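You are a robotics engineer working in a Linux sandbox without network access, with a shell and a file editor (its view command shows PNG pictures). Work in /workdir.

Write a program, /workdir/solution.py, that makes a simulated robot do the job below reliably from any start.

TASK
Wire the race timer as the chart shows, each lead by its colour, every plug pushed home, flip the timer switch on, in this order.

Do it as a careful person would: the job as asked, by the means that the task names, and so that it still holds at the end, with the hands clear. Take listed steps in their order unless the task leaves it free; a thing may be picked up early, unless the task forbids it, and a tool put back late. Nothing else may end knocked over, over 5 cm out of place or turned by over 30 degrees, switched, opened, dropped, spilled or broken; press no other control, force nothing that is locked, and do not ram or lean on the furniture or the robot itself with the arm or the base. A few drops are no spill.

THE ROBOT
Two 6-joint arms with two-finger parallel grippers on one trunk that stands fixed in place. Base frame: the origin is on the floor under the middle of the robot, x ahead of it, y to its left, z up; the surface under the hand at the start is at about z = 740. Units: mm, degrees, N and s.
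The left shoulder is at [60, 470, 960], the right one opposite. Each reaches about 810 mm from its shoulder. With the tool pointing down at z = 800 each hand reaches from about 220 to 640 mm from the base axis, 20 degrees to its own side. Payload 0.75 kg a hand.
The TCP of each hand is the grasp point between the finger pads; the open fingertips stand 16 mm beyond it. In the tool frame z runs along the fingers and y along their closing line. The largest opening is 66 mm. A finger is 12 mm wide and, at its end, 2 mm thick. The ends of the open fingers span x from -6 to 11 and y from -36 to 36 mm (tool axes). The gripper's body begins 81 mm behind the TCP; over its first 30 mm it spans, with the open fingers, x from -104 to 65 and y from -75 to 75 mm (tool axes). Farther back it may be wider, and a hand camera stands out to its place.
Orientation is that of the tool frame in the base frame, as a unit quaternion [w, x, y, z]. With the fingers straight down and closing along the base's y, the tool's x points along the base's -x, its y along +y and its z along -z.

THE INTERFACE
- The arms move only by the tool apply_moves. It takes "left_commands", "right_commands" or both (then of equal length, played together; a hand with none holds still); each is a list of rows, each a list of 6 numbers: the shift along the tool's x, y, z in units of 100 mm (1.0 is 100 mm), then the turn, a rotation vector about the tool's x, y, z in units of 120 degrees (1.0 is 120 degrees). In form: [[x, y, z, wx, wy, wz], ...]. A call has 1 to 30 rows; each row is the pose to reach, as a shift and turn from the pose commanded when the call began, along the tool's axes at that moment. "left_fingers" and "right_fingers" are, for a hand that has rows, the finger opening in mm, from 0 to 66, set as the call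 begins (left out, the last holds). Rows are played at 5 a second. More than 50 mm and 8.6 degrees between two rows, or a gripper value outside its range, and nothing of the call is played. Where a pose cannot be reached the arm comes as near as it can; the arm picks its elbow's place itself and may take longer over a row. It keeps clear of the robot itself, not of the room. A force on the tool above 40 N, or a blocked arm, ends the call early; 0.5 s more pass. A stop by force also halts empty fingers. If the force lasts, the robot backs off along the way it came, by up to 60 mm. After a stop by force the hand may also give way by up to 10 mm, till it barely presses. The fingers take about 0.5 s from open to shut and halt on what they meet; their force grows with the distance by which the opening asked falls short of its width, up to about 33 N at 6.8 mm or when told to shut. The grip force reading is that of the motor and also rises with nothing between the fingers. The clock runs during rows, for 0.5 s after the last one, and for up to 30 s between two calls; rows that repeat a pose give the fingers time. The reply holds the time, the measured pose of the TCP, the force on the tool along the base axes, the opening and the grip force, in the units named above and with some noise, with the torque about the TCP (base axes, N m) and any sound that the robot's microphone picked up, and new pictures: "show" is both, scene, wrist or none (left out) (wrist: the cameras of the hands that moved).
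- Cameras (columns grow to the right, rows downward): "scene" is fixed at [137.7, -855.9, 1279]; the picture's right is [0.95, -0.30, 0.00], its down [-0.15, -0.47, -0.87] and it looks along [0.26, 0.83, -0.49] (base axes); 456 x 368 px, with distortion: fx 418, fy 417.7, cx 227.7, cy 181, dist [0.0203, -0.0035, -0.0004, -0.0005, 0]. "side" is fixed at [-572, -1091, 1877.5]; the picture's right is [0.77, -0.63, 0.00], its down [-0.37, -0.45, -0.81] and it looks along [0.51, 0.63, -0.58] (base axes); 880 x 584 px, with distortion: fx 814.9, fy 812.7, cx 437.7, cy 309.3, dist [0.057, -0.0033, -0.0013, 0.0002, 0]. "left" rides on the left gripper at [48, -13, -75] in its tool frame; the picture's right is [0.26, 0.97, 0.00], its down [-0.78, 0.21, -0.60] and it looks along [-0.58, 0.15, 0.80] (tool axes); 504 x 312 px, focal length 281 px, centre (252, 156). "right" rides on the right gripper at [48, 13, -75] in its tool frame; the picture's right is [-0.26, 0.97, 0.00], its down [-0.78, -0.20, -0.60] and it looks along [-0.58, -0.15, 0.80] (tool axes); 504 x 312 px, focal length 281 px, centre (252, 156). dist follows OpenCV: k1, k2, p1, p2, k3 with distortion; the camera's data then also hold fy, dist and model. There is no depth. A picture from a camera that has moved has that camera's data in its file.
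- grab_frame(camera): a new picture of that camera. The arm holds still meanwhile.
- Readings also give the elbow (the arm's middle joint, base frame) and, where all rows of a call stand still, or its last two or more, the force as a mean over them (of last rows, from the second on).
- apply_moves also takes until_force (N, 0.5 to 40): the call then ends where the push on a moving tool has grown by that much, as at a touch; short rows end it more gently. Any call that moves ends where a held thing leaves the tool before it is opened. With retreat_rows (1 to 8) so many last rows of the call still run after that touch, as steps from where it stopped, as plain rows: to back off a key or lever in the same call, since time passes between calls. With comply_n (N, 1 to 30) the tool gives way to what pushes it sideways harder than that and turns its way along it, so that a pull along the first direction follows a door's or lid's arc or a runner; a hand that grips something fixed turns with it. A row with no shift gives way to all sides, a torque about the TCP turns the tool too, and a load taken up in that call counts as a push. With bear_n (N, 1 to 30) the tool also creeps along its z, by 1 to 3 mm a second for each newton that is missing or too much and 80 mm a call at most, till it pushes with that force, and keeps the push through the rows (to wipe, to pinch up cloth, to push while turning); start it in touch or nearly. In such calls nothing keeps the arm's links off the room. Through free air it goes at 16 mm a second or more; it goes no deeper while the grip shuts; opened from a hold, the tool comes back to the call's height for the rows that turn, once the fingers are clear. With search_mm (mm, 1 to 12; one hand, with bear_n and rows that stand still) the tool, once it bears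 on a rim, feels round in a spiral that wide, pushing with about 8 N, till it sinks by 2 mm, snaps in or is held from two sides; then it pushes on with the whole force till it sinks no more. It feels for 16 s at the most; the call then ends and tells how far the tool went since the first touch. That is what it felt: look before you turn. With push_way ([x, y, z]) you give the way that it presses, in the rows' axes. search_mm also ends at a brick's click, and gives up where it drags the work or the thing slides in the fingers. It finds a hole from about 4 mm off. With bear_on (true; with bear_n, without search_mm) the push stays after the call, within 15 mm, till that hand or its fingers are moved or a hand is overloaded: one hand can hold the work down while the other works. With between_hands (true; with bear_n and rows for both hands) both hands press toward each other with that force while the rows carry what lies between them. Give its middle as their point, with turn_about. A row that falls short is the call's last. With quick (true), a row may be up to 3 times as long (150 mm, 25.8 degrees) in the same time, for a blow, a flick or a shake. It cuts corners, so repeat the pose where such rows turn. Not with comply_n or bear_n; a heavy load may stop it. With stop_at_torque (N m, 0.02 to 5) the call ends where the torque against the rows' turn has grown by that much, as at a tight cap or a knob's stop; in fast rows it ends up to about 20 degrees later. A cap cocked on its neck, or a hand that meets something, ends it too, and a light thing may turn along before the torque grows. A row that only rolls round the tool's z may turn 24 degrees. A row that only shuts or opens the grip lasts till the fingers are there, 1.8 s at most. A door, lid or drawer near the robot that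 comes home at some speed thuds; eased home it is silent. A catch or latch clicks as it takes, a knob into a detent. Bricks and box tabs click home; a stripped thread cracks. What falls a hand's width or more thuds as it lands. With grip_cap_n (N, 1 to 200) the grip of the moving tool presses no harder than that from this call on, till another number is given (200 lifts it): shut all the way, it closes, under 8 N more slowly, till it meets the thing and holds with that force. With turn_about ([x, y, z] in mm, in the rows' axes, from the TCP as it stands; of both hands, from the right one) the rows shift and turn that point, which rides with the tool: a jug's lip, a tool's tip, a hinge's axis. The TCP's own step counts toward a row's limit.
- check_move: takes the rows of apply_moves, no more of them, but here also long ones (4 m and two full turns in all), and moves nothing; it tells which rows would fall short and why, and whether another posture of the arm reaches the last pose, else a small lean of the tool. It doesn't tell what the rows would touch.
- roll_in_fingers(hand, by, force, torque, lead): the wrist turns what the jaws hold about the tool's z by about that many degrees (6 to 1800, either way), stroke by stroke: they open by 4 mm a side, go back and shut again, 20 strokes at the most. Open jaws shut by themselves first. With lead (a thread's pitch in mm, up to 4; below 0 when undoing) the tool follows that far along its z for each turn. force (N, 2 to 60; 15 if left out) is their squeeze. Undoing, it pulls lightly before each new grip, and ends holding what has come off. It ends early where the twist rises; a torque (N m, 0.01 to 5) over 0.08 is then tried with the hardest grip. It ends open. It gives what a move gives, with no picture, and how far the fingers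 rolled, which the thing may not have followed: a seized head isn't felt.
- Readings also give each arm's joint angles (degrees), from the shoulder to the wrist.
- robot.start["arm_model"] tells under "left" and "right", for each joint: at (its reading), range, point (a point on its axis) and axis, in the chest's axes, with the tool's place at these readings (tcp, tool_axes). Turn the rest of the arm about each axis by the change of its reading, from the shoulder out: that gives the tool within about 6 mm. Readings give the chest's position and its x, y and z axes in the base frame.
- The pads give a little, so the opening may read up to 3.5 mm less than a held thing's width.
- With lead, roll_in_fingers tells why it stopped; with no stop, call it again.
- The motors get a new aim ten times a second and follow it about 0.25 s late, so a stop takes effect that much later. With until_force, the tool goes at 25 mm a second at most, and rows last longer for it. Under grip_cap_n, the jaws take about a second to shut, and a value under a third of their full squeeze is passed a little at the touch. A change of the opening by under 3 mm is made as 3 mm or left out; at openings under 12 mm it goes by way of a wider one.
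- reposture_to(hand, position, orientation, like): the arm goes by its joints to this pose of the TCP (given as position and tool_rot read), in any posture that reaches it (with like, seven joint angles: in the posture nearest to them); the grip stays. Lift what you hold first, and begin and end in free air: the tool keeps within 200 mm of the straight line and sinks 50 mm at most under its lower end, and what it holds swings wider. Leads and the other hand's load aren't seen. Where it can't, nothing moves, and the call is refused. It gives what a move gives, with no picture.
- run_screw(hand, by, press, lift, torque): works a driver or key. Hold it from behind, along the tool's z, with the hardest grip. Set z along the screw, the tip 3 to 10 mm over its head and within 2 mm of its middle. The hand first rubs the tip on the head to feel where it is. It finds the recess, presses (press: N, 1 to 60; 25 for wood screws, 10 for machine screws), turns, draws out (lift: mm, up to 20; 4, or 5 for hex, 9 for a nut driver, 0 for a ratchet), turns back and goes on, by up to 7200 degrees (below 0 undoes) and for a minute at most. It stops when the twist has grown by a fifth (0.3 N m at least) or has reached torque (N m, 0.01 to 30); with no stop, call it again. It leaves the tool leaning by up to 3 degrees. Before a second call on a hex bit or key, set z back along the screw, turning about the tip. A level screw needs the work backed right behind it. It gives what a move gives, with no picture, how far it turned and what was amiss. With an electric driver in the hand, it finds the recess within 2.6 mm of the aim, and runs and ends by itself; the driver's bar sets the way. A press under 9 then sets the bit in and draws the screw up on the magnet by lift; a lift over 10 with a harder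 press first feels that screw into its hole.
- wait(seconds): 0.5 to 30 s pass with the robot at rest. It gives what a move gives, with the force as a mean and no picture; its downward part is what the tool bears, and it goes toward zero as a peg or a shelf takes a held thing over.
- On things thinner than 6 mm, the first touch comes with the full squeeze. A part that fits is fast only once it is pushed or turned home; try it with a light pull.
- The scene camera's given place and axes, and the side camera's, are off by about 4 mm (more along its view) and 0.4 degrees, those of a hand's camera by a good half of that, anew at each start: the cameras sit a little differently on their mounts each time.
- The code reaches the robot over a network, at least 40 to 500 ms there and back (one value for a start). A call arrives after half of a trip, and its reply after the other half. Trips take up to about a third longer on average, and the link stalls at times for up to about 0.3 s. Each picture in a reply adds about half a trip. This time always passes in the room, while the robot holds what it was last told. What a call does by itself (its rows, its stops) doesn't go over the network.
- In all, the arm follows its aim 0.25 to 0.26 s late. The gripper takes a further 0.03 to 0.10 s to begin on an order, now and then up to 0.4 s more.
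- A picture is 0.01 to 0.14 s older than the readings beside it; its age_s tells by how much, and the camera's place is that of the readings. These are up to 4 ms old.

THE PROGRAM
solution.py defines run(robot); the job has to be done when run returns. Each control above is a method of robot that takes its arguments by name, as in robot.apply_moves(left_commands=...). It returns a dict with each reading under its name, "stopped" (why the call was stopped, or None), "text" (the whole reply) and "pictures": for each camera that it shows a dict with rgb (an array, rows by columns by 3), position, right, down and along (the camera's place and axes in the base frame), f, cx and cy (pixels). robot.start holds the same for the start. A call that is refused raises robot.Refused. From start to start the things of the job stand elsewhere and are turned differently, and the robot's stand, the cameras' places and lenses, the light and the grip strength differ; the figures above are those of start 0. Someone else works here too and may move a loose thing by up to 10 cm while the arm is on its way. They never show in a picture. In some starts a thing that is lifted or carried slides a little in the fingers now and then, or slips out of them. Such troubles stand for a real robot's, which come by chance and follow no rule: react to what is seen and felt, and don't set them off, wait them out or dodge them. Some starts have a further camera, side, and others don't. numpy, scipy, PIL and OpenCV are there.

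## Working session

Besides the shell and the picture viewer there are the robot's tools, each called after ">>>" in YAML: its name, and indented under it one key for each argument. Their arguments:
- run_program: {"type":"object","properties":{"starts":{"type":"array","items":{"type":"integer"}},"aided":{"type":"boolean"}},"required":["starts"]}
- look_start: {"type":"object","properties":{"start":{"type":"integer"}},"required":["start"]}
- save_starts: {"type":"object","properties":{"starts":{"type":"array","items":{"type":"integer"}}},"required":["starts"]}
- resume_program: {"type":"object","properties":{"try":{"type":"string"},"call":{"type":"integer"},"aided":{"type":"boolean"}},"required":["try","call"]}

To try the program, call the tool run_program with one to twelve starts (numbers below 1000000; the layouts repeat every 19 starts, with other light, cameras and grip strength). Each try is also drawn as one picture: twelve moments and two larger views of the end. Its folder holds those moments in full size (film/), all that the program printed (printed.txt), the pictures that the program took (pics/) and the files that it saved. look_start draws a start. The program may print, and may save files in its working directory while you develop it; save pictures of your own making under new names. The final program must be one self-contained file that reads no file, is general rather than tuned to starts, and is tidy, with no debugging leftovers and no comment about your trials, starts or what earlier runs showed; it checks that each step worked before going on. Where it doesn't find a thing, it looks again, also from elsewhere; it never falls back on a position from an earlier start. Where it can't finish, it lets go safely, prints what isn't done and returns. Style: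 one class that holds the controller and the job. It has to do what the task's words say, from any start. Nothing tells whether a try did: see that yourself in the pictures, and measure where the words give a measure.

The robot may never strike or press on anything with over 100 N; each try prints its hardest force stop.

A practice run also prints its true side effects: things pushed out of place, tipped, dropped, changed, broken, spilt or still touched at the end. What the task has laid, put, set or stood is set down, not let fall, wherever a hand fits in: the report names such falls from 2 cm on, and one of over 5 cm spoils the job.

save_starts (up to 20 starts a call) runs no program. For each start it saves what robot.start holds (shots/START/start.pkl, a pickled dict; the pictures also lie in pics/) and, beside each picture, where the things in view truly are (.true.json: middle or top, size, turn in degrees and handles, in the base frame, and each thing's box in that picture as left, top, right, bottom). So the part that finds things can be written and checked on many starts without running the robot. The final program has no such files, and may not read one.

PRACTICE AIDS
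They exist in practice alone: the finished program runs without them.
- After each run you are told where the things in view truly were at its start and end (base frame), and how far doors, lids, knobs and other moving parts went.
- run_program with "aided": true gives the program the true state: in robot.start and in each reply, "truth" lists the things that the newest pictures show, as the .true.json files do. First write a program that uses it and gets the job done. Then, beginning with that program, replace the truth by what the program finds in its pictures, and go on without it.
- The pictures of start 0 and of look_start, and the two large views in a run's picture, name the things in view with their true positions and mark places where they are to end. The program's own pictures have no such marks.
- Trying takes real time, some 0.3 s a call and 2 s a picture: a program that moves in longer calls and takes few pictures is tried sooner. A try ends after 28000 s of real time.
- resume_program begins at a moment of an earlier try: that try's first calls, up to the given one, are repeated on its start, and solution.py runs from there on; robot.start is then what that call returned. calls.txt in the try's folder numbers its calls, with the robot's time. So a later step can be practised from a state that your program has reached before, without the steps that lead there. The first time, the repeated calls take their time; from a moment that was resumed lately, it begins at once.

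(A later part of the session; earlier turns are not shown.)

```bash
cd /workdir; cat parts/e_ctl.py
```

```text
# ---------------------------------------------------------------- the controller and the job

# What is unknown about an arm, with its spread: joint offsets, sag under load, play,
# a fixed offset at the tool, and a remainder that holds only near the present posture.
ARM_SPREADS = np.r_[[1.0, 1.0, 1.0, 2.5, 2.5, 3.0], [0.0, 0.1, 0.25, 1.0, 1.0, 0.0],
                    [0.0, 0.2, 0.2, 0.4, 0.4, 0.0], [2.0, 2.0, 2.0, 0.5, 0.5, 0.5],
                    [1.5, 1.5, 1.5, 0.3, 0.3, 0.3]]
BASE_SPREADS = np.array([25.0, 25.0, 3.0, 3.0])
ARM_SLOTS = {"left": slice(4, 34), "right": slice(34, 64)}
# The shares of a run-up's length that are still to go, row by row.
RUN_UP = (1, 1, 0.8, 0.6, 0.45, 0.3, 0.2, 0.1, 0.04, 0, 0)
# How far each joint moves in a run-up at the least, so that its friction is overcome.
LEAST_RUN = np.array([1.6, 1.5, 2.0, 1.5, 1.5, 0.0])
UP, INWARD = np.array([0.0, 0.0, 1.0]), np.array([1.0, 0.0, 0.0])
# From where the left hand looks at the boxes, as x, y, z, heading and tilt; the right does so in mirror image.
BEARING_STATIONS = ((-130, 40, 150, -10, 20), (-110, 100, 130, -50, 20), (-110, 230, 130, 0, 30),
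                    (-130, 180, 140, 35, 20), (-170, 80, 140, -10, 20), (-150, 10, 120, -15, 25),
                    (-160, 150, 150, -30, 15), (-140, 250, 130, -20, 25))
# From where it looks down at the table, as y.
TABLE_STATIONS = (470, 350, 230, 110, 0)
# Places at which it looks for a plug that is not where it should be.
SEARCH_PLACES = np.array([*itertools.product((-100, -215), range(-480, 481, 160)),
                          *itertools.product((20, 140), (-490, 490))], float)
# The tilts and sideways leans of the fingers on a plug, and the turns and upward pitches of a hoisted plug.
TILTS, LEANS = np.array([8, 14, 20, 28, 36]), np.array([0, -10, 10, -18, 18])
HOLDS = np.array([hold_pose(tilt) for tilt in TILTS])
SWINGS = np.array(list(itertools.product((0, -20, 20, -45, 45, -70, 70, -100, 100, -130, 130), (0, 15, 30, 45))))
# The quality from which a sighting of a plug is trusted.
SURE = 0.8
# How far out a plug may be measured to stand and still count as home.
HOME = 2.5
MOST_MOVES, MOST_FAILURES, MOST_LAYINGS = 36, 12, 5
# The forces of a push in N, and the turns through which the plug is rocked under each of them.
PUSH_FORCES = (10, 14, 18, 21, 24)
ROCKING = 2.5 * np.array([(0, math.sin(phase), math.cos(phase)) for phase in np.arange(9) * np.pi / 4] + [(0, 0, 0)] * 2)


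class RaceTimerJob:
    """Keeps track of where the hands truly are, moves them, and does the job."""

    def __init__(self, robot):
        self.robot = robot
        self.reply = robot.start
        self.shoulders = {hand: np.add(robot.start["arm_model"][hand]["point"][1], self.reply["chest position"])
                          for hand in HANDS}
        self.base = np.eye(4)
        self.errors = np.zeros(64)
        self.covariance = np.diag(np.r_[BASE_SPREADS, ARM_SPREADS, ARM_SPREADS] ** 2) + 1e-8 * np.eye(64)
        self.given_mounts = {hand: inverse(self.reading(hand)) @ make_view(self.reply["pictures"][hand])["pose"]
                             for hand in HANDS}
        self.mounts = dict(self.given_mounts)
        self.aims = {hand: self.reading(hand) for hand in HANDS}
        self.runs = {}
        self.hand = "left"
        self.filled = set()
        self.gaps = dict.fromkeys(SOCKETS, np.inf)
        self.loose = []
        self.cords = {}
        self.ends = {}
        self.searched = set()
        self.cut = {}
        self.moved_at = dict.fromkeys(PLUGS, 0.0)
        self.layings = dict.fromkeys(PLUGS, 0)
        self.failures = []
        self.tipping = 1.0
        self.switched = False
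        self.held = None
        self.refuge = None
        self.grip = np.eye(4)

    # ------------------------------------------------------------ where the hands are

    def reading(self, hand):
        w, x, y, z = self.reply[hand + "_tool_rot"]
        return pose(self.reply[hand + "_position"], Rotation.from_quat([x, y, z, w]).as_matrix())

    def angles(self, hand, reading=None):
        return backward(self.shoulders[hand], self.reading(hand) if reading is None else reading)

    def opening(self, hand):
        return self.reply[hand + "_gripper_width"]

    def base_pose(self):
        return heading_pose(self.errors[:3], self.errors[3]) @ self.base

    def in_base(self, vector):
        return self.base_pose()[:3, :3].T @ vector

    def true_tool(self, hand, reading):
        """Where the tool truly is for a reading, and how that depends on the estimated errors."""
        offsets, sag, play, at_tool, remainder = self.errors[ARM_SLOTS[hand]].reshape(5, 6)
        angles = self.angles(hand, reading)
        loads = joint_loads(*forward(self.shoulders[hand], angles))
        leaning = np.tanh(loads / 0.03)
        bent, points, axes = forward(self.shoulders[hand], angles + offsets + sag * loads + play * leaning)
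        base = self.base_pose()
        tool = nudge(base @ bent @ nudge(np.eye(4), at_tool), remainder)
        joints = lever(axes @ base[:3, :3].T, tool[:3, 3] - place(base, points))
        jacobian = np.zeros((6, 64))
        jacobian[:3, :3] = np.eye(3)
        jacobian[:, 3:4] = lever([UP], [tool[:3, 3] - self.errors[:3]])
        jacobian[:, ARM_SLOTS[hand]] = np.hstack([joints, joints * loads, joints * leaning,
                                                  np.kron(np.eye(2), tool[:3, :3]), np.eye(6)])
        return tool, jacobian

    def tool(self, hand):
        return self.true_tool(hand, self.reading(hand))[0]

    def rough_angles(self, hand, target):
        """About the joint readings at which the tool truly is at target."""
        offsets, sag, play = self.errors[ARM_SLOTS[hand]].reshape(5, 6)[:3]
        angles = self.angles(hand, inverse(self.base_pose()) @ target)
        loads = joint_loads(*forward(self.shoulders[hand], angles))
        return angles - offsets - sag * loads - play * np.tanh(loads / 0.03)

    def solve(self, hand, target):
        """The reading at which the tool truly is at target."""
        goal = target
        for _ in range(3):
            reading = forward(self.shoulders[hand], self.rough_angles(hand, goal))[0]
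            miss = offset(self.true_tool(hand, reading)[0], target)
            goal = nudge(goal, miss)
        return reading

    def learn(self, jacobian, step, information):
        """Take in a measured step from the expected pose, with the information it carries."""
        spread = self.covariance @ jacobian.T
        gain = spread @ np.linalg.solve(information @ jacobian @ spread + np.eye(len(step)), information)
        self.errors = self.errors + gain @ step
        self.covariance = self.covariance - gain @ spread.T
        self.covariance = (self.covariance + self.covariance.T) / 2

    def take(self, hand, reply):
        """Make a reply the present state; what was learnt of a posture fades as the arm leaves it."""
        before = self.angles(hand)
        self.reply = reply
        kept = np.exp(-(0.3 + np.linalg.norm(self.angles(hand) - before)) / 150.0)
        slots = np.arange(ARM_SLOTS[hand].stop - 6, ARM_SLOTS[hand].stop)
        self.errors[slots] *= kept
        self.covariance[slots] *= kept
        self.covariance[:, slots] *= kept
        self.covariance[slots, slots] += (1 - kept ** 2) * ARM_SPREADS[-6:] ** 2

    # ------------------------------------------------------------ looking

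    def view(self, hand, margin=10):
        """A picture from a hand at rest, posed where that hand is believed to be."""
        view = make_view(self.robot.grab_frame(camera=hand)["pictures"][hand])
        view["hand"], view["reading"] = hand, view["pose"] @ inverse(self.given_mounts[hand])
        shift = (inverse(self.given_mounts[hand]) @ self.mounts[hand])[:3, 3]
        view["hidden"] = finger_mask(hand, self.opening(hand), view["hidden"].shape, margin, shift)
        self.pose_view(view)
        return view

    def pose_view(self, view):
        """Set a view's pose by the present estimate; gives its dependence on the errors."""
        tool, jacobian = self.true_tool(view["hand"], view["reading"])
        view["tool"], view["pose"] = tool, tool @ self.mounts[view["hand"]]
        jacobian[:3] += np.radians(np.cross(jacobian[3:].T, view["pose"][:3, 3] - tool[:3, 3]).T)
        return jacobian

    def take_bearings(self, view, guesses=None, least_holes=0):
        """Correct the estimate by the boxes in a view. Gives the sockets seen, or None if nothing fits."""
        jacobian = self.pose_view(view)
        noise = np.diag([0.15, 0.15, 0.15, 0.05, 0.05, 0.05]) ** 2
        covariance = jacobian @ self.covariance @ jacobian.T + noise
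        reaches = (7, 5, 3, 2, 2) if guesses else (5, 3, 2, 2)
        empty = [name for name in SOCKETS if name not in self.filled]
        fits = [fit_boxes(view, guess, covariance, reaches, empty) for guess in guesses or [np.zeros(6)]]
        step, gained, fitting, sought, holes = max(fits, key=lambda fit: fit[2] / max(1, fit[3]) + 0.06 * len(fit[4]))
        view["fit"] = (step, fitting, sought, holes)
        least_fitting = 0.6 * sought if guesses else 0.3 * sought if holes else max(25, 0.5 * sought)
        if len(holes) < least_holes or fitting < least_fitting:
            return None
        gained = gained + 1e-6 * np.eye(6)
        measured = step + np.linalg.solve(gained, np.linalg.solve(covariance, step))
        self.learn(jacobian, measured, np.linalg.inv(np.linalg.inv(gained) + noise))
        self.pose_view(view)
        return holes

    # ------------------------------------------------------------ moving

    def play(self, hand, aims, fingers=None):
        """Play aims (commanded poses in the base frame) as rows. Gives whether all were played."""
        rows = [self.aims[hand]]
        for aim in aims:
            step = offset(rows[-1], aim)
            count = 1 + int(max(np.linalg.norm(step[:3]) / 45.0, np.linalg.norm(step[3:]) / 8.0))
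            rows += [nudge(rows[-1], step * (index + 1) / count) for index in range(count)]
        del rows[0]
        while rows:
            steps = [offset(np.eye(4), inverse(self.aims[hand]) @ row) for row in rows[:30]]
            order = {hand + "_commands": (np.array(steps) / (100, 100, 100, 120, 120, 120)).tolist()}
            if fingers is not None:
                order[hand + "_fingers"] = float(fingers)
            self.take(hand, self.robot.apply_moves(**order))
            if self.reply["stopped"]:
                self.aims[hand] = self.reading(hand)
                return False
            short = re.search(r"out of reach.*?row (\d+)", self.reply["text"])
            played = int(short.group(1)) if short else len(steps)
            self.aims[hand] = self.renewed_aim(hand) if short else rows[played - 1]
            del rows[:played]
        return True

    def renewed_aim(self, hand):
        """A row that falls short leaves the commanded pose unknown: command the present one."""
        aim = self.reading(hand)
        with contextlib.suppress(self.robot.Refused):
            self.take(hand, self.robot.reposture_to(
                hand=hand, position=self.reply[hand + "_position"], orientation=self.reply[hand + "_tool_rot"],
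                like=self.reply[hand + "_joint angles"]))
        return aim

    def line(self, hand, start, end, pace):
        """Aims that take the tool along a straight line while the wrist's joints turn evenly."""
        first, last = self.angles(hand, start), self.angles(hand, end)
        count = 1 + int(max(np.linalg.norm(end[:3, 3] - start[:3, 3]) / pace, np.abs(last - first).max() / 7.0))
        aims = []
        for share in np.arange(1, count) / count:
            axes = forward(self.shoulders[hand], first + share * (last - first))[0][:3, :3]
            angles = self.angles(hand, pose(start[:3, 3] + share * (end[:3, 3] - start[:3, 3]), axes))
            angles[1:3] = np.clip(angles[1:3], JOINT_RANGES[1:3, 0] + 2, JOINT_RANGES[1:3, 1] - 2)
            aims.append(forward(self.shoulders[hand], angles)[0])
        return aims + [end]

    def follow(self, hand, readings, fingers=None):
        """Take the tool through readings, leading each joint by what its friction makes it trail."""
        shoulder, before, aims = self.shoulders[hand], self.angles(hand), []
        lag = self.angles(hand, self.aims[hand]) - before
        for angles in [self.angles(hand, reading) for reading in readings]:
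            lag = np.clip(lag + 1.5 * (angles - before), *lag_band(shoulder, angles))
            aims.append(forward(shoulder, angles + lag)[0])
            before = angles
        if not self.play(hand, aims + aims[-1:], fingers):
            raise RuntimeError("the %s arm was stopped on its way" % hand)

    def shift(self, hand, step, pace=12.0):
        """Move the tool straight by a step."""
        end = shifted(self.reading(hand), *self.in_base(step))
        self.follow(hand, self.line(hand, self.reading(hand), end, pace))

    def neutral_aim(self, hand, reading):
        """The aim for a reading when friction pulls neither way."""
        angles = self.angles(hand, reading)
        return forward(self.shoulders[hand], angles + np.mean(lag_band(self.shoulders[hand], angles), 0))[0]

    def relax(self, hand):
        """Stay, but stop pressing on anything."""
        self.play(hand, [self.neutral_aim(hand, self.reading(hand))] * 2)

    def set_fingers(self, hand, opening):
        return self.play(hand, [self.aims[hand]] * 3, opening)

    def plugged_blocks(self):
        return [socket_place(name) + np.array([(-38, -9, -8), (0, 9, 8)]) for name in self.filled]

    def clearance(self, tool, opening):
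        return np.minimum(hand_clearance(list(OBSTACLES) + self.plugged_blocks(), tool, opening),
                          hand_clearance(BASE_PLATE, inverse(self.base_pose()) @ tool, opening))

    def travel(self, hand, stops, height, pace=35.0, fingers=None):
        """Take the tool through true poses, between them at no less than a height and clear of the boxes."""
        opening = max(self.opening(hand), fingers or 0)
        stops = [self.tool(hand)] + list(stops)
        room = min(12.0, min(self.clearance(stop, opening) for stop in stops) - 3.0)
        for level in height + np.arange(0, 200, 20):
            raised = [shifted(stop, z=max(0, level - stop[2, 3])) for stop in stops]
            path = [self.reading(hand)]
            for stop in raised[bool(stops[0][2, 3] > level - 8):] + stops[-1:] * bool(stops[-1][2, 3] < level):
                path += self.line(hand, path[-1], self.solve(hand, stop), pace)
            if all(self.clearance(self.true_tool(hand, reading)[0], opening) > room for reading in path[2:]):
                break
        self.follow(hand, path[1:], fingers)

    def run_up(self, hand, target, way, length, fingers=None, free=True):
        """Come to a true pose along a way on which the joints' friction lags alike each time.

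        A run-up through free air measures that lag; the next ones along the same way allow for it.
        """
        shoulder, back = self.shoulders[hand], self.in_base(-length * way)
        signs, lag = self.runs.get((hand, tuple(way)), (None, np.zeros(6)))
        goal = self.angles(hand, self.solve(hand, target)) + lag
        aim = forward(shoulder, goal)[0]
        path = np.array([self.angles(hand, shifted(aim, *(back * share))) for share in RUN_UP])
        if free:
            signs = np.where(path[0] - goal < -0.05, -1, 1)
        path += np.outer(ramp(np.array(RUN_UP), 0.3, 1), signs * np.maximum(0, LEAST_RUN - signs * (path[0] - goal)))
        aims = [forward(shoulder, angles)[0] for angles in path]
        if not self.play(hand, self.line(hand, self.aims[hand], aims[0], 15.0) + aims, fingers):
            raise RuntimeError("the %s arm was stopped near its goal" % hand)
        if free:
            self.runs[hand, tuple(way)] = signs, np.clip(goal - self.angles(hand), -3, 3)

    def holding_aim(self, hand, way):
        """The aim that keeps the tool where it is, with the lag of a run-up."""
        return forward(self.shoulders[hand], self.angles(hand) + self.runs[hand, tuple(way)][1])[0]

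    def loaded(self, hand, aim, point, force):
        """The aim at which the soft joints leave the tool where it is while a point of it pushes with a force."""
        angles = self.angles(hand, aim)
        tool, points, axes = forward(self.shoulders[hand], angles)
        torques = np.cross(axes, place(tool, point) - points) @ self.in_base(force) / 1000.0
        return forward(self.shoulders[hand], angles + torques / JOINT_STIFFNESS)[0]

    def rest_pose(self, hand):
        return self.base_pose() @ tool_pose((290, 400 * SIDE[hand], TABLE_HEIGHT + 230), 0, 10)

    def park(self, hand):
        if np.linalg.norm(offset(self.tool(hand), self.rest_pose(hand))[:3]) > 40:
            self.travel(hand, [self.rest_pose(hand)], 130)

    def use(self, hand):
        """Let a hand have the table to itself."""
        if hand != self.hand:
            self.park(self.hand)
        self.hand = hand

    def calibrate(self):
        """Find the boxes, the cameras' true mounts, and how far each arm is from its readings."""
        views = {name: make_view(picture) for name, picture in self.reply["pictures"].items()}
        for hand in HANDS:
            views[hand].update(hidden=finger_mask(hand, 66, views[hand]["hidden"].shape, 8), worth=0.4)
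        self.base = inverse(guess_boxes(list(views.values()), TABLE_HEIGHT)[0])
        for hand in HANDS:
            self.park(hand)
            tips = self.view(hand)
            tips.update(pose=self.given_mounts[hand], hidden=tips["hidden"] & False,
                        even=np.maximum(tips["even"], views[hand]["even"]))
            self.mounts[hand] = shifted(self.given_mounts[hand], *fit_mount(tips))
        for hand in HANDS:
            self.use(hand)
            self.find_boxes(hand)
            self.survey(hand)

    def find_boxes(self, hand):
        """Look at the boxes from one side and another until four views agree."""
        unbiased, fitted, missed = (self.errors.copy(), self.covariance.copy()), 0, 0
        for x, y, z, heading, tilt in 3 * BEARING_STATIONS:
            self.travel(hand, [tool_pose((x, SIDE[hand] * y, z), SIDE[hand] * heading, tilt)], 120)
            view = self.view(hand)
            guesses = search_boxes(view, 5, 2) if fitted else search_boxes(view, 14, 4)
            found = self.take_bearings(view, guesses, 1 if fitted else 2) is not None
            fitted, missed = fitted + found, missed + (fitted > 0 and not found)
            if fitted == 4:
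                return
            if missed > 2 * fitted:
                (self.errors, self.covariance), fitted, missed = map(np.copy, unbiased), 0, 0
        if fitted < 2:
            raise RuntimeError("the %s hand's camera did not find the boxes" % hand)
```

```bash
cd /workdir; cat parts/f_plan.py
```

```text
    # ------------------------------------------------------------ looking for plugs

    def look(self, hand):
        """Note the loose plugs that a hand's camera shows. Gives the view, its map of the table and these plugs."""
        view = self.view(hand, 12)
        self.take_bearings(view)
        table = table_map(view, list(OBSTACLES) + self.plugged_blocks())
        plugs = find_plugs(view, table) if table else []
        known = list(plugs)
        for old in self.loose:
            again = [plug for plug in plugs if plug["colour"] == old["colour"] and unmoved(plug["pose"], old["pose"])]
            if again or not table or not wholly_seen(table, old["pose"]):
                known.append(old)
            elif old["quality"] >= SURE:
                self.searched.discard(old["colour"])
        self.loose = []
        for plug in sorted(known, key=lambda plug: -plug["quality"]):
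            if not any(same_plug(plug, other) for other in self.loose):
                self.loose.append(plug)
        return view, table, plugs

    def look_down(self, hand, x, y, height):
        """Look at a place from as steeply as the arm can. Gives the map of the table."""
        stations = [tool_pose((x - back, y, height), 0, tilt) for back, tilt in ((70, -20), (130, 0), (200, 15))]
        self.use(hand)
        self.travel(hand, [min(stations, key=lambda tool: self.strain(hand, tool, 66) > 100)], 140, fingers=66)
        return self.look(hand)[1]

    def look_at(self, point):
        x, y = np.clip(point + (30, 0), (-200, -520), (200 if abs(point[1]) > 400 else -95, 520))
        middle = place(inverse(self.base_pose()), (x, y, 0))[1]
        return self.look_down(self.hand if SIDE[self.hand] * middle > -30 else HANDS[int(middle < 0)], x, y, 165)

    def survey(self, hand):
        for y in TABLE_STATIONS:
            self.look_down(hand, -120, SIDE[hand] * y, 205)

    def forget(self, colour):
        self.loose = [plug for plug in self.loose if plug["colour"] != colour]
        self.searched.discard(colour)

    def failures_at(self, plug):
        return [move for move in self.failures if move["plug"]["colour"] == plug["colour"] and same_plug(move["plug"], plug)]

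    def join_ends(self, colour):
        """Settle which sightings are a lead's ends, and how its cord lies. An end that is not seen has no quality."""
        fixed = [{"colour": colour, "pose": home_pose(name), "quality": 2.0, "socket": name}
                 for name in self.filled if SOCKETS[name][1] == colour]
        sightings = fixed + [plug for plug in self.loose if plug["colour"] == colour
                             and plug["quality"] > 0.5 + 0.13 * min(2, len(self.failures_at(plug)))]
        if not sightings:
            self.ends.pop(colour, None)
            return
        first = spot_of(sightings[0]["pose"])
        guess = np.r_[first[:2] - LENGTHS[colour] * toward(first[2]), first[2] + 180]
        if colour in self.cords:
            near, far = sorted(end_spots(self.cords[colour]), key=lambda spot: np.linalg.norm((spot - first)[:2]))
            guess = far if np.linalg.norm((near - first)[:2]) < 60 else guess
        unseen = {"colour": colour, "pose": spot_pose(guess), "quality": 0}
        options = [(sightings[0]["quality"] + (0 if fixed else 0.5), (sightings[0], unseen))]
        for pair in itertools.combinations(sightings, 2):
            one, other = (spot_of(end["pose"]) for end in pair)
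            if np.linalg.norm((one - other)[:2]) < LENGTHS[colour] + 30:
                bends = winding(curved_cord(one, other, LENGTHS[colour]))
                options.append((pair[0]["quality"] + pair[1]["quality"] - bends / 800, pair))
        self.ends[colour] = max(options, key=lambda option: option[0])[1]
        self.cords[colour] = curved_cord(*(spot_of(end["pose"]) for end in self.ends[colour]), LENGTHS[colour])

    def doubtful_places(self, colour):
        """Where to look for a lead's plugs: where they are thought to be, and round about if one is not seen."""
        if colour not in self.ends:
            return list(self.cords[colour][[0, -1]] if colour in self.cords else []) + list(SEARCH_PLACES)
        ends = self.ends[colour]
        places = [end["pose"][:2, 3] for end in ends if end["quality"] < SURE]
        if ends[1]["quality"] == 0:
            within = np.linalg.norm(SEARCH_PLACES - ends[0]["pose"][:2, 3], axis=1) < LENGTHS[colour] + 80
            places += sorted(SEARCH_PLACES[within], key=lambda spot: np.linalg.norm(spot - places[-1]))[:7]
        return places

    def find(self, colour):
        """Look until a lead's plugs are seen well, or no place is left to look at."""
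        looked = []
        self.join_ends(colour)
        while colour not in self.searched and len(looked) < 16:
            places = [spot for spot in self.doubtful_places(colour) if all(np.linalg.norm(spot - done) > 40 for done in looked)]
            if not places:
                break
            looked.append(places[0])
            self.look_at(places[0])
            self.join_ends(colour)
        self.searched.add(colour)

    def lies_on(self, upper, lower):
        """Whether one lead lies across another: it was moved later, or the picture shows it on top."""
        points = resample(self.cords[upper], 60)
        gaps = distance_from(resample(self.cords[lower], 60), points)
        if upper == lower or gaps.min() > 14:
            return False
        if self.moved_at[upper] != self.moved_at[lower]:
            return self.moved_at[upper] > self.moved_at[lower]
        if frozenset((upper, lower)) not in self.cut:
            table = self.look_at(points[gaps < gaps.min() + 5].mean(0))
            self.cut[frozenset((upper, lower))] = [
                colour for colour in (upper, lower) if table and colour in VIVID
                and (distance_from(points[gaps < 30], breaks_in(table, colour)) < 25).any()]
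        cut = self.cut[frozenset((upper, lower))]
        return upper not in cut and (lower in cut or lower not in VIVID)

    # ------------------------------------------------------------ planning

    def empty_sockets(self, colour):
        """The empty sockets of a lead, in the order in which they are to be filled."""
        return sorted((name for name in SOCKETS if SOCKETS[name][1] == colour and name not in self.filled),
                      key=lambda name: name != APPROACHES[colour][0])

    def waiting(self):
        return [colour for colour in APPROACHES if self.empty_sockets(colour)]

    def loose_ends(self, colour):
        """The plugs of a lead that are seen lying on the table, each with the cord from it on."""
        return [(plug, cord) for plug, cord in zip(self.ends[colour], (self.cords[colour], self.cords[colour][::-1]))
                if plug["quality"] > 0 and "socket" not in plug]

    def beneath(self, colour):
        return [other for other in self.waiting() if other in self.ends and self.lies_on(colour, other)]

    def strain(self, hand, tools, opening):
        """How awkward poses of the tool are: zero if at ease, above 100 if out of the question."""
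        room = joint_room(self.angles(hand, inverse(self.base_pose()) @ tools) - self.errors[ARM_SLOTS[hand]][:6])
        clearance = self.clearance(tools, opening)
        return excess(-room, -25, 10) + excess(-clearance, -12, 4) + 100 * ((room < 5) | (clearance < 2))

    def holding(self, hand, spots, height=BODY_HEIGHT / 2):
        """For each tilt, the strain of holding a plug at spots."""
        return self.strain(hand, spot_pose(spots, height)[..., None, :, :] @ HOLDS, 30)

    def pushes(self, hand, socket):
        """For each tilt, the cost of pushing a plug into a socket with a hand."""
        plug = plug_at(SOCKETS[socket][1], socket_place(socket) + 5 * INWARD)
        return self.strain(hand, plug @ HOLDS, 13) + ((TILTS - 20) / 14) ** 2

    def takes(self, spots, socket):
        """The cost of taking a plug from spots into a socket, with the hand and tilt that suit best."""
        return np.min([(self.holding(hand, spots) + self.pushes(hand, socket)).min(-1) for hand in HANDS], 0)

    def aloft(self, hand, grip, points, heading, penalties=0):
        """The handiest pose of a held plug at one of the points, and its cost; the higher, the freer it may turn."""
        plugs = heading_pose(points[:, None], heading + SWINGS[:, 0], -SWINGS[:, 1])
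        costs = (self.strain(hand, plugs @ inverse(grip), 13) + np.reshape(penalties, (-1, 1))
                 + ((SWINGS / (0.15, 0.12)) ** 2).sum(1) / points[:, 2:] ** 2)
        return plugs[np.unravel_index(costs.argmin(), costs.shape)], costs.min()

    def laying(self, hand, grip, colour, lane):
        """The poses through which a plug comes down on a lane, and their cost."""
        plugs, costs = zip(*[self.aloft(hand, grip, point[None], lane[2]) for point in laying_arc(colour, lane)])
        return list(plugs) + [spot_pose(lane, CARRY_HEIGHT)], np.mean(costs) + 100 * (max(costs) > 100)

    def clutter(self, colour, cords, staying=(), unparking=0):
        """The cost of loops and other leads near the points of cords; those that are not staying can be moved."""
        cost = np.zeros(cords.shape[:-2])
        for other in APPROACHES.keys() - {colour}:
            if other in self.waiting() and other in self.cords:
                gaps = distance_from(resample(self.cords[other], 60), cords).min(-1)
                removal = 25 if other in staying else 4 + unparking * bool(self.layings[other])
                cost += 2 * ramp(gaps, 65, NEAR) + removal * ramp(gaps, NEAR + 6, NEAR - 4)
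            if len(self.empty_sockets(other)) < 2:
                cost += 6 * ramp(loop_depth(other, cords).max(-1), -40, 10)
        return cost

    def gripping_cost(self, hand, plug):
        """For each tilt, the cost of taking a plug where it lies, and the best lean for that."""
        holds = np.array([[hold_pose(tilt, lean) for lean in LEANS] for tilt in TILTS])
        costs = self.strain(hand, lying(plug["pose"]) @ holds, 30) + 0.12 * abs(LEANS)
        cost = costs.min(1) + self.clutter(plug["colour"], plug["pose"][None, :2, 3]) / 4 + min(plug["crowding"], 3)
        for failed in self.failures_at(plug):
            cost += 2 + (failed["hand"] == hand) * (0.5 + (TILTS == failed["tilt"]))
        return cost + 3 * ramp(plug["quality"], SURE, 0.6), LEANS[costs.argmin(1)]

    def best_moves(self, plug, hand, costs, **details):
        """A list with the move at the tilt that costs least, if any is feasible."""
        grips, leans = self.gripping_cost(hand, plug)
        tilt = np.argmin(grips + costs)
        move = {"plug": plug, "hand": hand, "tilt": TILTS[tilt], "lean": leans[tilt], "cost": (grips + costs)[tilt]}
        return [{"lane": None, "socket": None, **move, **details}] * bool(move["cost"] < 100)

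    def plugging_cost(self, hand, spot, socket):
        """For each tilt, the cost of carrying a plug from a spot to a socket and pushing it in."""
        return self.holding(hand, plugging_path(spot, socket)[1:], CARRY_HEIGHT).max(0) + self.pushes(hand, socket)

    def laying_moves(self, colour, hand, lanes, costs, socket=None):
        """The best moves that hoist a lead and lay it on one of the lanes; with a socket, the plug goes on into it."""
        shoulder, moves = place(self.base_pose(), self.shoulders[hand])[:2], []
        starts = lanes[:, :2] - 0.8 * LENGTHS[colour] * toward(lanes[:, 2])
        stretch = excess(np.linalg.norm(starts - shoulder, axis=1), 500, 40)
        handy = np.argsort(costs + stretch + excess(np.linalg.norm(lanes[:, :2] - shoulder, axis=1), 620, 40))[:200]
        costs = costs[handy, None] + self.holding(hand, lanes[handy], CARRY_HEIGHT if socket else BODY_HEIGHT / 2)
        for index in np.argsort(costs.min(1) + stretch[handy])[:5]:
            lane, tilt = lanes[handy[index]], costs[index].argmin()
            cost = costs[index] + self.laying(hand, inverse(HOLDS[tilt]), colour, lane)[1]
            cost += self.plugging_cost(hand, lane, socket) if socket else 4 + abs(TILTS - 15) / 20
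            for plug, _ in self.loose_ends(colour):
                moves += self.best_moves(plug, hand, cost, lane=lane, socket=socket,
                                         cord=straight_cord(lane, LENGTHS[colour]))
        return moves

    def wiring_moves(self, colour):
        """The moves that take a plug into the lead's next socket, or lay the lead ready for that."""
        socket, first, moves = self.empty_sockets(colour)[0], len(self.empty_sockets(colour)) == 2, []
        for (plug, cord), hand in itertools.product(self.loose_ends(colour), HANDS):
            cost = self.plugging_cost(hand, spot_of(plug["pose"]), socket)
            cost += first * unreadiness(colour, cord) / (1 + self.layings[colour])
            moves += self.best_moves(plug, hand, cost, socket=socket, cord=cord)
        if not first:
            return moves or self.handing_moves(colour, socket)
        lanes, cords = all_lanes(colour)
        ready = unreadiness(colour, cords) < 12
        lanes, cords, hand = lanes[ready], cords[ready], APPROACHES[colour][1]
        costs = unreadiness(colour, cords) + 0.7 * self.clutter(colour, cords, self.beneath(colour)) + self.layings[colour]
        moves += self.laying_moves(colour, hand, lanes, costs + 1, socket)
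        costs += self.takes(lanes, socket) + self.clutter(colour, cords[:, :2]) / 2
        return moves + self.laying_moves(colour, hand, lanes, costs)

    def handing_moves(self, colour, socket):
        """The moves that put a lead's second plug where the hand that can push it in reaches it."""
        anchor, moves = self.cords[colour][0], []
        spots = np.array([(x, y, bearing(np.array([x, y]) - anchor)) for x in (-195, -170, -145)
                          for y in SOCKETS[socket][0] + np.arange(-160, 161, 20)])
        costs = self.takes(spots, socket) + self.clutter(colour, spots[:, None, :2])
        costs += excess(abs(np.linalg.norm(spots[:, :2] - anchor, axis=1) / LENGTHS[colour] - 0.75), 0.1, 0.05)
        for (plug, cord), hand in itertools.product(self.loose_ends(colour), HANDS):
            totals = costs[:, None] + self.holding(hand, spots)
            best = totals.min(1).argmin()
            moves += self.best_moves(plug, hand, totals[best], spot=spots[best], cord=cord)
        return moves

    def parking_moves(self, colour, rooms):
        """The moves that lay a lead clear of the room that others need, now or before its turn comes."""
        (lanes, cords), (socket, hand) = all_lanes(colour), APPROACHES[colour][:2]
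        costs = self.clutter(colour, cords, [*rooms, *self.beneath(colour)], 7) + excess(-table_room(cords).min(1), -70, 18)
        for other in rooms.keys() - {colour}:
            costs += 30 * ramp(distance_from(rooms[other], cords).min(1), NEAR + 22, NEAR + 2)
        for other in self.waiting()[:self.waiting().index(colour)]:
            _, side, x, least, most = APPROACHES[other]
            cord = straight_cord(np.array([x, (least + most) / 2, -90 * SIDE[side]]), LENGTHS[other])
            gaps = distance_from(room_needed(other, cord, self.empty_sockets(other)), cords).min(1)
            costs += 5 * ramp(gaps, NEAR + 15, NEAR - 10)
        handy = np.argsort(costs)[:1200]
        lanes, cords, costs = lanes[handy], cords[handy], costs[handy]
        regrip = np.minimum(self.holding(hand, lanes).min(1), 9 if rooms else 100)
        costs += np.minimum((unreadiness(colour, cords) + self.takes(lanes, socket)) / 2, 2.5 + regrip)
        return [move for hand in HANDS for move in self.laying_moves(colour, hand, lanes, costs)]

    def cleared(self, move, rooms, depth):
        """The move itself if no lead lies on its lead or in its way; else the move that clears one of them away."""
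        colour = move["plug"]["colour"]
        sockets = [] if rooms else self.empty_sockets(colour)
        rooms = {**rooms, colour: room_needed(colour, move["cord"], sockets)}
        others = [other for other in self.waiting() if other != colour and other in self.ends
                  and len(self.empty_sockets(other)) == 2 and self.layings[other] < MOST_LAYINGS]
        parking = cheapest(
            parking for other in others
            if (other not in rooms and distance_from(rooms[colour], self.cords[other]).min() < NEAR)
            or self.lies_on(other, colour) for parking in self.parking_moves(other, rooms))
        return self.cleared(parking, rooms, depth - 1) if parking and depth else move

    def next_move(self):
        """Go on with the next lead; one that lies beyond the reach of the hand for it is brought over first."""
        for colour in self.waiting():
            move = cheapest(self.wiring_moves(colour)) if colour in self.ends else None
            if move and move["cost"] < 40:
                return self.cleared(move, {}, 4)
            if colour in self.ends and len(self.empty_sockets(colour)) == 2 and self.layings[colour] < MOST_LAYINGS:
                move = cheapest(self.parking_moves(colour, {}))
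            if move:
                return self.cleared(move, {colour: move["cord"]}, 4)
        return None
```

```bash
cd /workdir; cat parts/g_job.py
```

```text
    # ------------------------------------------------------------ taking and putting down

    def correct_grip(self, tool, plug):
        """Note how a plug sits in the fingers; these centre it and set its heading."""
        step = offset(np.eye(4), inverse(tool @ self.grip) @ plug)
        self.grip = self.grip @ nudge(np.eye(4), step * (1, 0, 1, 0, 1, 0))

    def measure_grip(self, view):
        """Find how the plug sits in the fingers. Gives whether it was seen there."""
        bare = dict(view, hidden=np.zeros_like(view["hidden"]))
        plug, fitting = measure_plug(bare, self.held, view["tool"] @ self.grip, HELD_SPREADS)
        view["held"] = (plug, fitting)
        if fitting > 0.45:
            self.correct_grip(view["tool"], plug)
        return fitting > 0.45

    def locate(self, hand, plug):
        """Look at a plug from close by, and give its pose."""
        stations = [lying(plug["pose"]) @ tool_pose((-back, 0, 85), 0, tilt)
                    for back, tilt in ((27, 0), (45, 10), (10, -10), (65, 20), (-10, -20))]
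        self.travel(hand, [min(stations, key=lambda tool: round(self.strain(hand, tool, 66) / 3))], 100, fingers=66)
        view, _, plugs = self.look(hand)
        near = [seen["pose"] for seen in plugs if same_plug(seen, plug) and seen["colour"] == plug["colour"]
                and abs(wrap(heading_of(seen["pose"]) - heading_of(plug["pose"]))) < 40]
        found, fitting = measure_plug(view, plug["colour"], lying((near + [plug["pose"]])[0]), CLOSE_SPREADS)
        view["held"] = (found, fitting)
        if not near and fitting < 0.8:
            raise RuntimeError("the %s plug is not where it was seen" % plug["colour"])
        return lying(found)

    def pick(self, move):
        """Take a plug off the table by the sides of its body."""
        hand, colour, hold = move["hand"], move["plug"]["colour"], hold_pose(move["tilt"], move["lean"])
        width = PLUGS[colour][0]
        self.use(hand)
        plug = self.locate(hand, move["plug"])
        self.run_up(hand, shifted(plug @ hold, z=20), -UP, 40, fingers=width + 16)
        view = self.view(hand, 3)
        closer, fitting = measure_plug(view, colour, plug, CLOSE_SPREADS)
        view["held"] = (closer, fitting)
        if fitting < 0.45:
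            raise RuntimeError("the %s plug is not under the fingers" % colour)
        plug, gap = lying(closer), 16 if move["plug"]["crowding"] < 0.5 else 11
        self.run_up(hand, shifted(plug @ hold, z=-3), -UP, 40, fingers=width + gap, free=False)
        self.relax(hand)
        rise = (self.tool(hand) - plug @ hold)[2, 3]
        if rise > 7:
            raise RuntimeError("the fingers came down on something at the %s plug" % colour)
        self.grip = inverse(hold_pose(move["tilt"]))
        self.correct_grip(self.tool(hand), shifted(plug, z=min(0, rise)))
        self.rise = rise
        if not self.set_fingers(hand, 0) or abs(self.opening(hand) - width) > 3:
            self.set_fingers(hand, 0)
        if width > BODY_HEIGHT and abs(self.opening(hand) - (BODY_HEIGHT - 1.2)) < 1.5:
            self.tip_over(hand, colour)
            raise RuntimeError("the %s plug stood on its narrow side" % colour)
        if abs(self.opening(hand) - (width - 1.2)) > 1.8:
            raise RuntimeError("the fingers shut to %.1f mm on the %s plug" % (self.opening(hand), colour))
        self.held, self.refuge = colour, spot_of(plug)
        self.shift(hand, (CARRY_HEIGHT - BODY_HEIGHT / 2) * UP)
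        if not self.measure_grip(self.view(hand)):
            raise RuntimeError("the %s plug does not sit well in the fingers" % colour)

    def sits_well(self, socket):
        """Whether the fingers hold enough of the plug, and leave room for it to go home."""
        x, _, z = place(inverse(self.grip), (TIP_REAR, 0, TIP_DEPTH))
        return x > -12 and z < -1 and hand_clearance(OBSTACLES, home_pose(socket) @ inverse(self.grip), 13) > 1

    def tip_over(self, hand, colour):
        """Lay a plug that is held by its wide sides down on one of these: on the other one the next time."""
        start, options = way_out(spot_of(self.held_plug(hand))), []
        for x, swing, roll in itertools.product((start[0], -150), (0, -30, 30), (-42, 42)):
            plug = heading_pose((x, start[1], 13), start[2] + swing, 0, roll)
            cost = self.strain(hand, plug @ inverse(self.grip), 22) + self.clutter(colour, plug[None, :2, 3]) / 2
            options.append((cost + abs(swing) / 40 + abs(x - start[0]) / 60 + 4 * (roll * self.tipping > 0), roll, plug))
        _, self.tipping, plug = min(options, key=lambda option: option[0])
        self.shift(hand, 25 * UP)
        self.carry(hand, [shifted(plug, z=22)])
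        self.run_up(hand, plug @ inverse(self.grip), -UP, 22, free=False)
        self.relax(hand)
        self.set_fingers(hand, BODY_HEIGHT + 8)
        self.shift(hand, -35 * np.sign(self.tipping) * lying(plug)[:3, 1] + 6 * UP, 8)
        self.shift(hand, 60 * UP, 15)

    def carry(self, hand, plugs):
        """Take the held plug through poses."""
        tools = [plug @ inverse(self.grip) for plug in plugs]
        self.travel(hand, tools, min(tool[2, 3] for tool in tools), 22)

    def held_plug(self, hand):
        return self.tool(hand) @ self.grip

    def disturb(self, cord):
        """Note that the held lead comes to lie so. It, and any lead that it touches, has to be looked at again."""
        self.cords[self.held], self.moved_at[self.held] = cord, self.reply["clock"]
        for colour, other in self.cords.items():
            if distance_from(resample(other, 60), cord).min() < 20:
                self.forget(colour)

    def hoist(self, hand, cord):
        """Peel the held lead off the table until it hangs free."""
        start, shares = way_out(spot_of(self.held_plug(hand))), np.array([0.5, 0.25, 0, -0.25])
        points = np.c_[start[:2] + np.outer(shares, cord[-1] - start[:2]), np.full(4, hoist_height(self.held))]
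        top, _ = self.aloft(hand, self.grip, points, start[2], 6 * (0.5 - shares))
        self.carry(hand, [spot_pose(start, CARRY_HEIGHT + 30), top])

    def lay(self, hand, lane):
        """Let the hanging lead down along a lane."""
        plugs, _ = self.laying(hand, self.grip, self.held, lane)
        self.refuge = lane
        self.layings[self.held] += 1
        self.carry(hand, plugs)

    def put_down(self, hand, spot):
        self.carry(hand, [spot_pose(spot, CARRY_HEIGHT - 15)])
        self.run_up(hand, shifted(spot_pose(spot) @ inverse(self.grip), z=-2), -UP, 35, free=False)
        self.relax(hand)
        colour, self.held = self.held, None
        self.set_fingers(hand, PLUGS[colour][0] + 13)
        self.shift(hand, 60 * UP, 15)

    # ------------------------------------------------------------ plugging in

    def tip(self, hand):
        return place(self.held_plug(hand), tip_of(self.held))

    def bring_tip(self, hand, tip, free):
        self.run_up(hand, plug_at(self.held, tip) @ inverse(self.grip), INWARD, 22, free=free)

    def sight_socket(self, hand, socket):
        """Measure the held plug and its socket in one picture. Gives whether each of them was seen."""
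        view = self.view(hand, 1)
        return self.measure_grip(view), socket in (self.take_bearings(view) or ())

    def line_up(self, hand, socket):
        """Bring the plug to rest a little way before its socket."""
        before, misses = socket_place(socket) - 16 * INWARD, 0
        for _ in range(4):
            self.bring_tip(hand, before, True)
            plug_seen, socket_seen = self.sight_socket(hand, socket)
            misses = 0 if plug_seen else misses + 1
            if misses == 2 or self.opening(hand) < 8 or not self.sits_well(socket):
                raise RuntimeError("the %s plug has slipped in the fingers" % self.held)
            if plug_seen and socket_seen and np.linalg.norm(self.tip(hand) - before) < 4:
                return

    def feel_face(self, hand, socket):
        """Touch the box below the socket, as one camera does not tell well how far off it is.

        Gives where the tip is believed to be when it is truly at the socket's mouth.
        """
        hole = socket_place(socket)
        for depth in (6, 12):
            self.bring_tip(hand, hole + (depth, 0, -5 - HOLES[self.held][1]), False)
            felt, sight = self.tip(hand)[0], hole - (self.tool(hand) @ self.mounts[hand])[:3, 3]
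            if felt < depth - 2.5:
                self.felt = felt
                self.shift(hand, -12 * INWARD)
                return hole + felt * sight / sight[0]
        raise RuntimeError("the plug did not touch the box below the %s socket" % socket)

    def push(self, hand, mouth):
        """Push the plug on with a growing force. Gives whether its pin went in, and whether it snapped home.

        The joints' friction takes up much of a steady push, so the plug is rocked about its tip meanwhile.
        """
        point, lift = place(self.grip, tip_of(self.held)), 0.0
        self.pushed = []
        for force in PUSH_FORCES:
            plug = plug_at(self.held, mouth + (self.tip(hand)[0] - mouth[0]) * INWARD)
            level = self.neutral_aim(hand, self.solve(hand, plug @ inverse(self.grip)))
            pivot = pose(place(level, point))
            rocked = [pivot @ pose(axes=turn(self.in_base(vector))) @ inverse(pivot) @ level for vector in ROCKING]
            moved = self.play(hand, [self.loaded(hand, aim, point, (force, 0, lift)) for aim in rocked])
            snapped, entered = "snap" in self.reply["text"], self.tip(hand)[0] > mouth[0] + 3.2
            sunk = mouth[2] - self.held_plug(hand)[2, 3]
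            self.pushed.append((force, self.tip(hand)[0] - mouth[0], snapped, sunk, self.reply[hand + "_force"]))
            if snapped or not moved or abs(sunk) > 5 or (force > PUSH_FORCES[0] and not entered):
                break
            lift += sunk
        self.relax(hand)
        return entered, snapped

    def release_at(self, hand, socket):
        colour, self.held = self.held, None
        self.set_fingers(hand, PLUGS[colour][0] + 12)
        self.shift(hand, (-15, 0, 45))
        self.filled.add(socket)

    def back_off(self, hand):
        """Draw the plug back from its socket, unless that holds it fast. Gives whether it came."""
        start = self.tip(hand)[0]
        self.shift(hand, -14 * INWARD, 6)
        if self.tip(hand)[0] > start - 5:
            self.relax(hand)
            return False
        self.shift(hand, -14 * INWARD)
        return True

    def insert(self, hand, socket):
        """Put the held plug into its socket and push it home."""
        colour, shifts = self.held, [(0, 0), (0, -1.8), (0, 1.8), (1.8, 0), (-1.8, 0)]
        self.line_up(hand, socket)
        mouth, jams = self.feel_face(hand, socket), 0
        while shifts and jams < 2:
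            self.line_up(hand, socket)
            aimed = mouth + (0, shifts[0][0], shifts[0][1] - 0.4)
            self.bring_tip(hand, aimed + (3, 0.6 * SIDE[hand], 0), False)
            point, aim = place(self.grip, tip_of(colour)), self.holding_aim(hand, INWARD)
            self.play(hand, [self.loaded(hand, aim, point, force * INWARD) for force in (3, 6, 8, 8)])
            entered, snapped = self.push(hand, aimed)
            if snapped or not self.back_off(hand):
                self.release_at(hand, socket)
                if snapped:
                    self.gaps[socket] = 0.0
                else:
                    self.secure(socket)
                return
            jams, shifts = jams + entered, shifts[not entered:]
        raise RuntimeError("the %s plug did not go home in the %s socket" % (colour, socket))

    def advance(self, move):
        """Make one move with a lead."""
        hand, lane, socket = move["hand"], move["lane"], move["socket"]
        cord = next(cord for plug, cord in self.loose_ends(move["plug"]["colour"]) if plug is move["plug"])
        self.pick(move)
        if socket and not self.sits_well(socket):
            raise RuntimeError("the %s plug sits too far forward or back in the fingers" % self.held)
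        self.disturb(cord)
        if lane is not None:
            self.hoist(hand, cord)
            self.disturb(move["cord"])
            self.lay(hand, lane)
        if socket:
            self.disturb(drawn_cord(move["cord"], socket))
            self.carry(hand, spot_pose(plugging_path(self.refuge, socket), CARRY_HEIGHT))
            self.insert(hand, socket)
        else:
            self.put_down(hand, move.get("spot", lane))

    def let_go(self):
        """After a setback, put back what is held and bring the hand up."""
        hand = self.hand
        with contextlib.suppress(RuntimeError, self.robot.Refused):
            self.relax(hand)
            if self.held and self.opening(hand) > 8:
                self.carry(hand, [spot_pose(way_out(spot_of(self.held_plug(hand))), CARRY_HEIGHT)])
                self.put_down(hand, way_out(self.refuge))
        self.held = None
        with contextlib.suppress(RuntimeError, self.robot.Refused):
            self.relax(hand)
            self.set_fingers(hand, np.clip(self.opening(hand), 28, 66))
            self.shift(hand, max(0, 90 - self.tool(hand)[2, 3]) * UP, 15)

    def attempt(self, step, *details):
        """Take a step of the job. Gives whether it went without a setback."""
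        try:
            step(*details)
        except (RuntimeError, self.robot.Refused) as setback:
            print("Setback:", setback)
            self.let_go()
            return False
        return True

    def wire(self):
        """Make moves until every socket is filled, or nothing is left to try."""
        for _ in range(MOST_MOVES):
            if not self.waiting() or len(self.failures) >= MOST_FAILURES:
                return
            for colour in self.waiting():
                self.attempt(self.find, colour)
            move = self.next_move()
            if move is None:
                self.searched.clear()
                return
            if not self.attempt(self.advance, move):
                self.failures.append(move)
            self.forget(move["plug"]["colour"])

    # ------------------------------------------------------------ checking, and the switch

    def easiest_push(self, socket):
        """The hand and the tilt that suit a socket best."""
        return min((cost + 2 * (hand != self.hand), hand, tilt) for hand in HANDS
                   for tilt, cost in zip(TILTS, self.pushes(hand, socket)))[1:]

    def standing_out(self, socket):
        """How far the plug of a socket is from home: infinite if the socket is empty, None if that is not seen."""
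        colour, (hand, tilt) = SOCKETS[socket][1], self.easiest_push(socket)
        home = home_pose(socket)
        self.use(hand)
        for back, rise in ((25, 50), (10, 60), (45, 45)):
            self.travel(hand, [shifted(home @ hold_pose(min(tilt, 20)), x=-back, z=rise)], 95, fingers=50)
            view = self.view(hand, 3)
            self.take_bearings(view)
            plug, fitting = measure_plug(view, colour, shifted(home, x=-2), SEATED_SPREADS)
            view["held"] = (plug, fitting)
            if fitting > 0.55:
                return home[0, 3] - plug[0, 3]
            if find_hole(view, view["pose"], socket, 2) is not None:
                return np.inf
        return None

    def reseat(self, socket, gap):
        """Take hold of a plug that stands out of its socket, and push it home."""
        colour, (hand, tilt) = SOCKETS[socket][1], self.easiest_push(socket)
        tool = plug_at(colour, socket_place(socket) + (PLUGS[colour][1] - gap) * INWARD) @ hold_pose(tilt)
        self.run_up(hand, shifted(tool, z=25), -UP, 30, fingers=PLUGS[colour][0] + 13)
        self.run_up(hand, tool, -UP, 30, free=False)
        self.set_fingers(hand, 0)
        self.held, self.grip = colour, inverse(hold_pose(tilt))
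        self.push(hand, self.tip(hand) * (0, 1, 1))
        self.release_at(hand, socket)

    def secure(self, socket):
        """Look at a socket's plug and push it home if it stands out; if it is gone, the socket is empty again."""
        gap = self.standing_out(socket)
        for _ in range(2):
            if gap is not None and HOME < gap < np.inf:
                self.reseat(socket, gap)
                gap = self.standing_out(socket)
        if gap is not None:
            self.gaps[socket] = gap
        if gap == np.inf:
            self.filled.remove(socket)
            self.forget(SOCKETS[socket][1])

    def inspect(self):
        for socket in sorted(self.filled, key=lambda name: -SIDE[self.hand] * SOCKETS[name][0]):
            self.attempt(self.secure, socket)

    def unwired(self):
        return [name for name in SOCKETS if self.gaps[name] > HOME]

    def look_at_switch(self, hand):
        for x, y, z, tilt in ((-60, 0, 125, 25), (-40, 15, 140, 30), (-90, -15, 130, 20)):
            self.travel(hand, [tool_pose((x, SWITCH_ON + y, z), 0, tilt)], 120, fingers=66)
            view = self.view(hand, 3)
            knob = find_knob(view) if self.take_bearings(view) is not None else None
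            if knob is not None:
                return knob
        raise RuntimeError("the switch is not in sight")

    def switch_on(self):
        """Set the open fingers down round the switch's knob and slide it over with one of them."""
        options = []
        for hand, heading, tilt in itertools.product(HANDS, (0, 10, 20), (20, 28, 36, 44, 52)):
            tool = tool_pose((0, 0, 0), -SIDE[hand] * heading, tilt)
            tool[:3, 3] = (SWITCH_X - 2, SWITCH_ON, SWITCH_HEIGHT) - place(tool, (TIP_REAR, 0, TIP_DEPTH))
            options.append((self.strain(hand, shifted(tool, y=15, z=25), 32) + heading / 15 + tilt / 30, hand, tool))
        _, hand, tool = min(options, key=lambda option: option[0])
        self.use(hand)
        knob = self.look_at_switch(hand)
        for most in (8, 12, 16, 16):
            if knob < SWITCH_ON + 2:
                break
            self.travel(hand, [shifted(tool, y=knob - SWITCH_ON, z=45)], 125)
            self.run_up(hand, shifted(tool, y=knob - SWITCH_ON, z=25), -UP, 25, fingers=32)
            self.run_up(hand, shifted(tool, y=knob - SWITCH_ON), -UP, 25, free=False)
            self.shift(hand, (0, SWITCH_ON - knob - 10, 0), 5)
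            aim = self.aims[hand]
            for force in range(2, most + 1, 2):
                self.play(hand, [self.loaded(hand, aim, (0, 0, 10), (0, -force, 0))] * 2)
                if self.tool(hand)[1, 3] < tool[1, 3] - 17:
                    break
            self.relax(hand)
            self.shift(hand, (0, 7, 0))
            self.shift(hand, 45 * UP)
            knob = self.look_at_switch(hand)
        self.switched = knob < SWITCH_ON + 2

    def do_job(self):
        if self.attempt(self.calibrate):
            for _ in range(3):
                self.wire()
                self.inspect()
                if not self.unwired():
                    break
        for _ in range(3):
            if not self.unwired() and not self.switched:
                self.attempt(self.switch_on)
        self.attempt(self.park, self.hand)
        undone = ["plug home in the %s socket" % name for name in self.unwired()]
        undone += [] if self.switched else ["switch on"]
        print("Not done: " + ", ".join(undone) if undone else "All leads are plugged in and the timer is on.")
```

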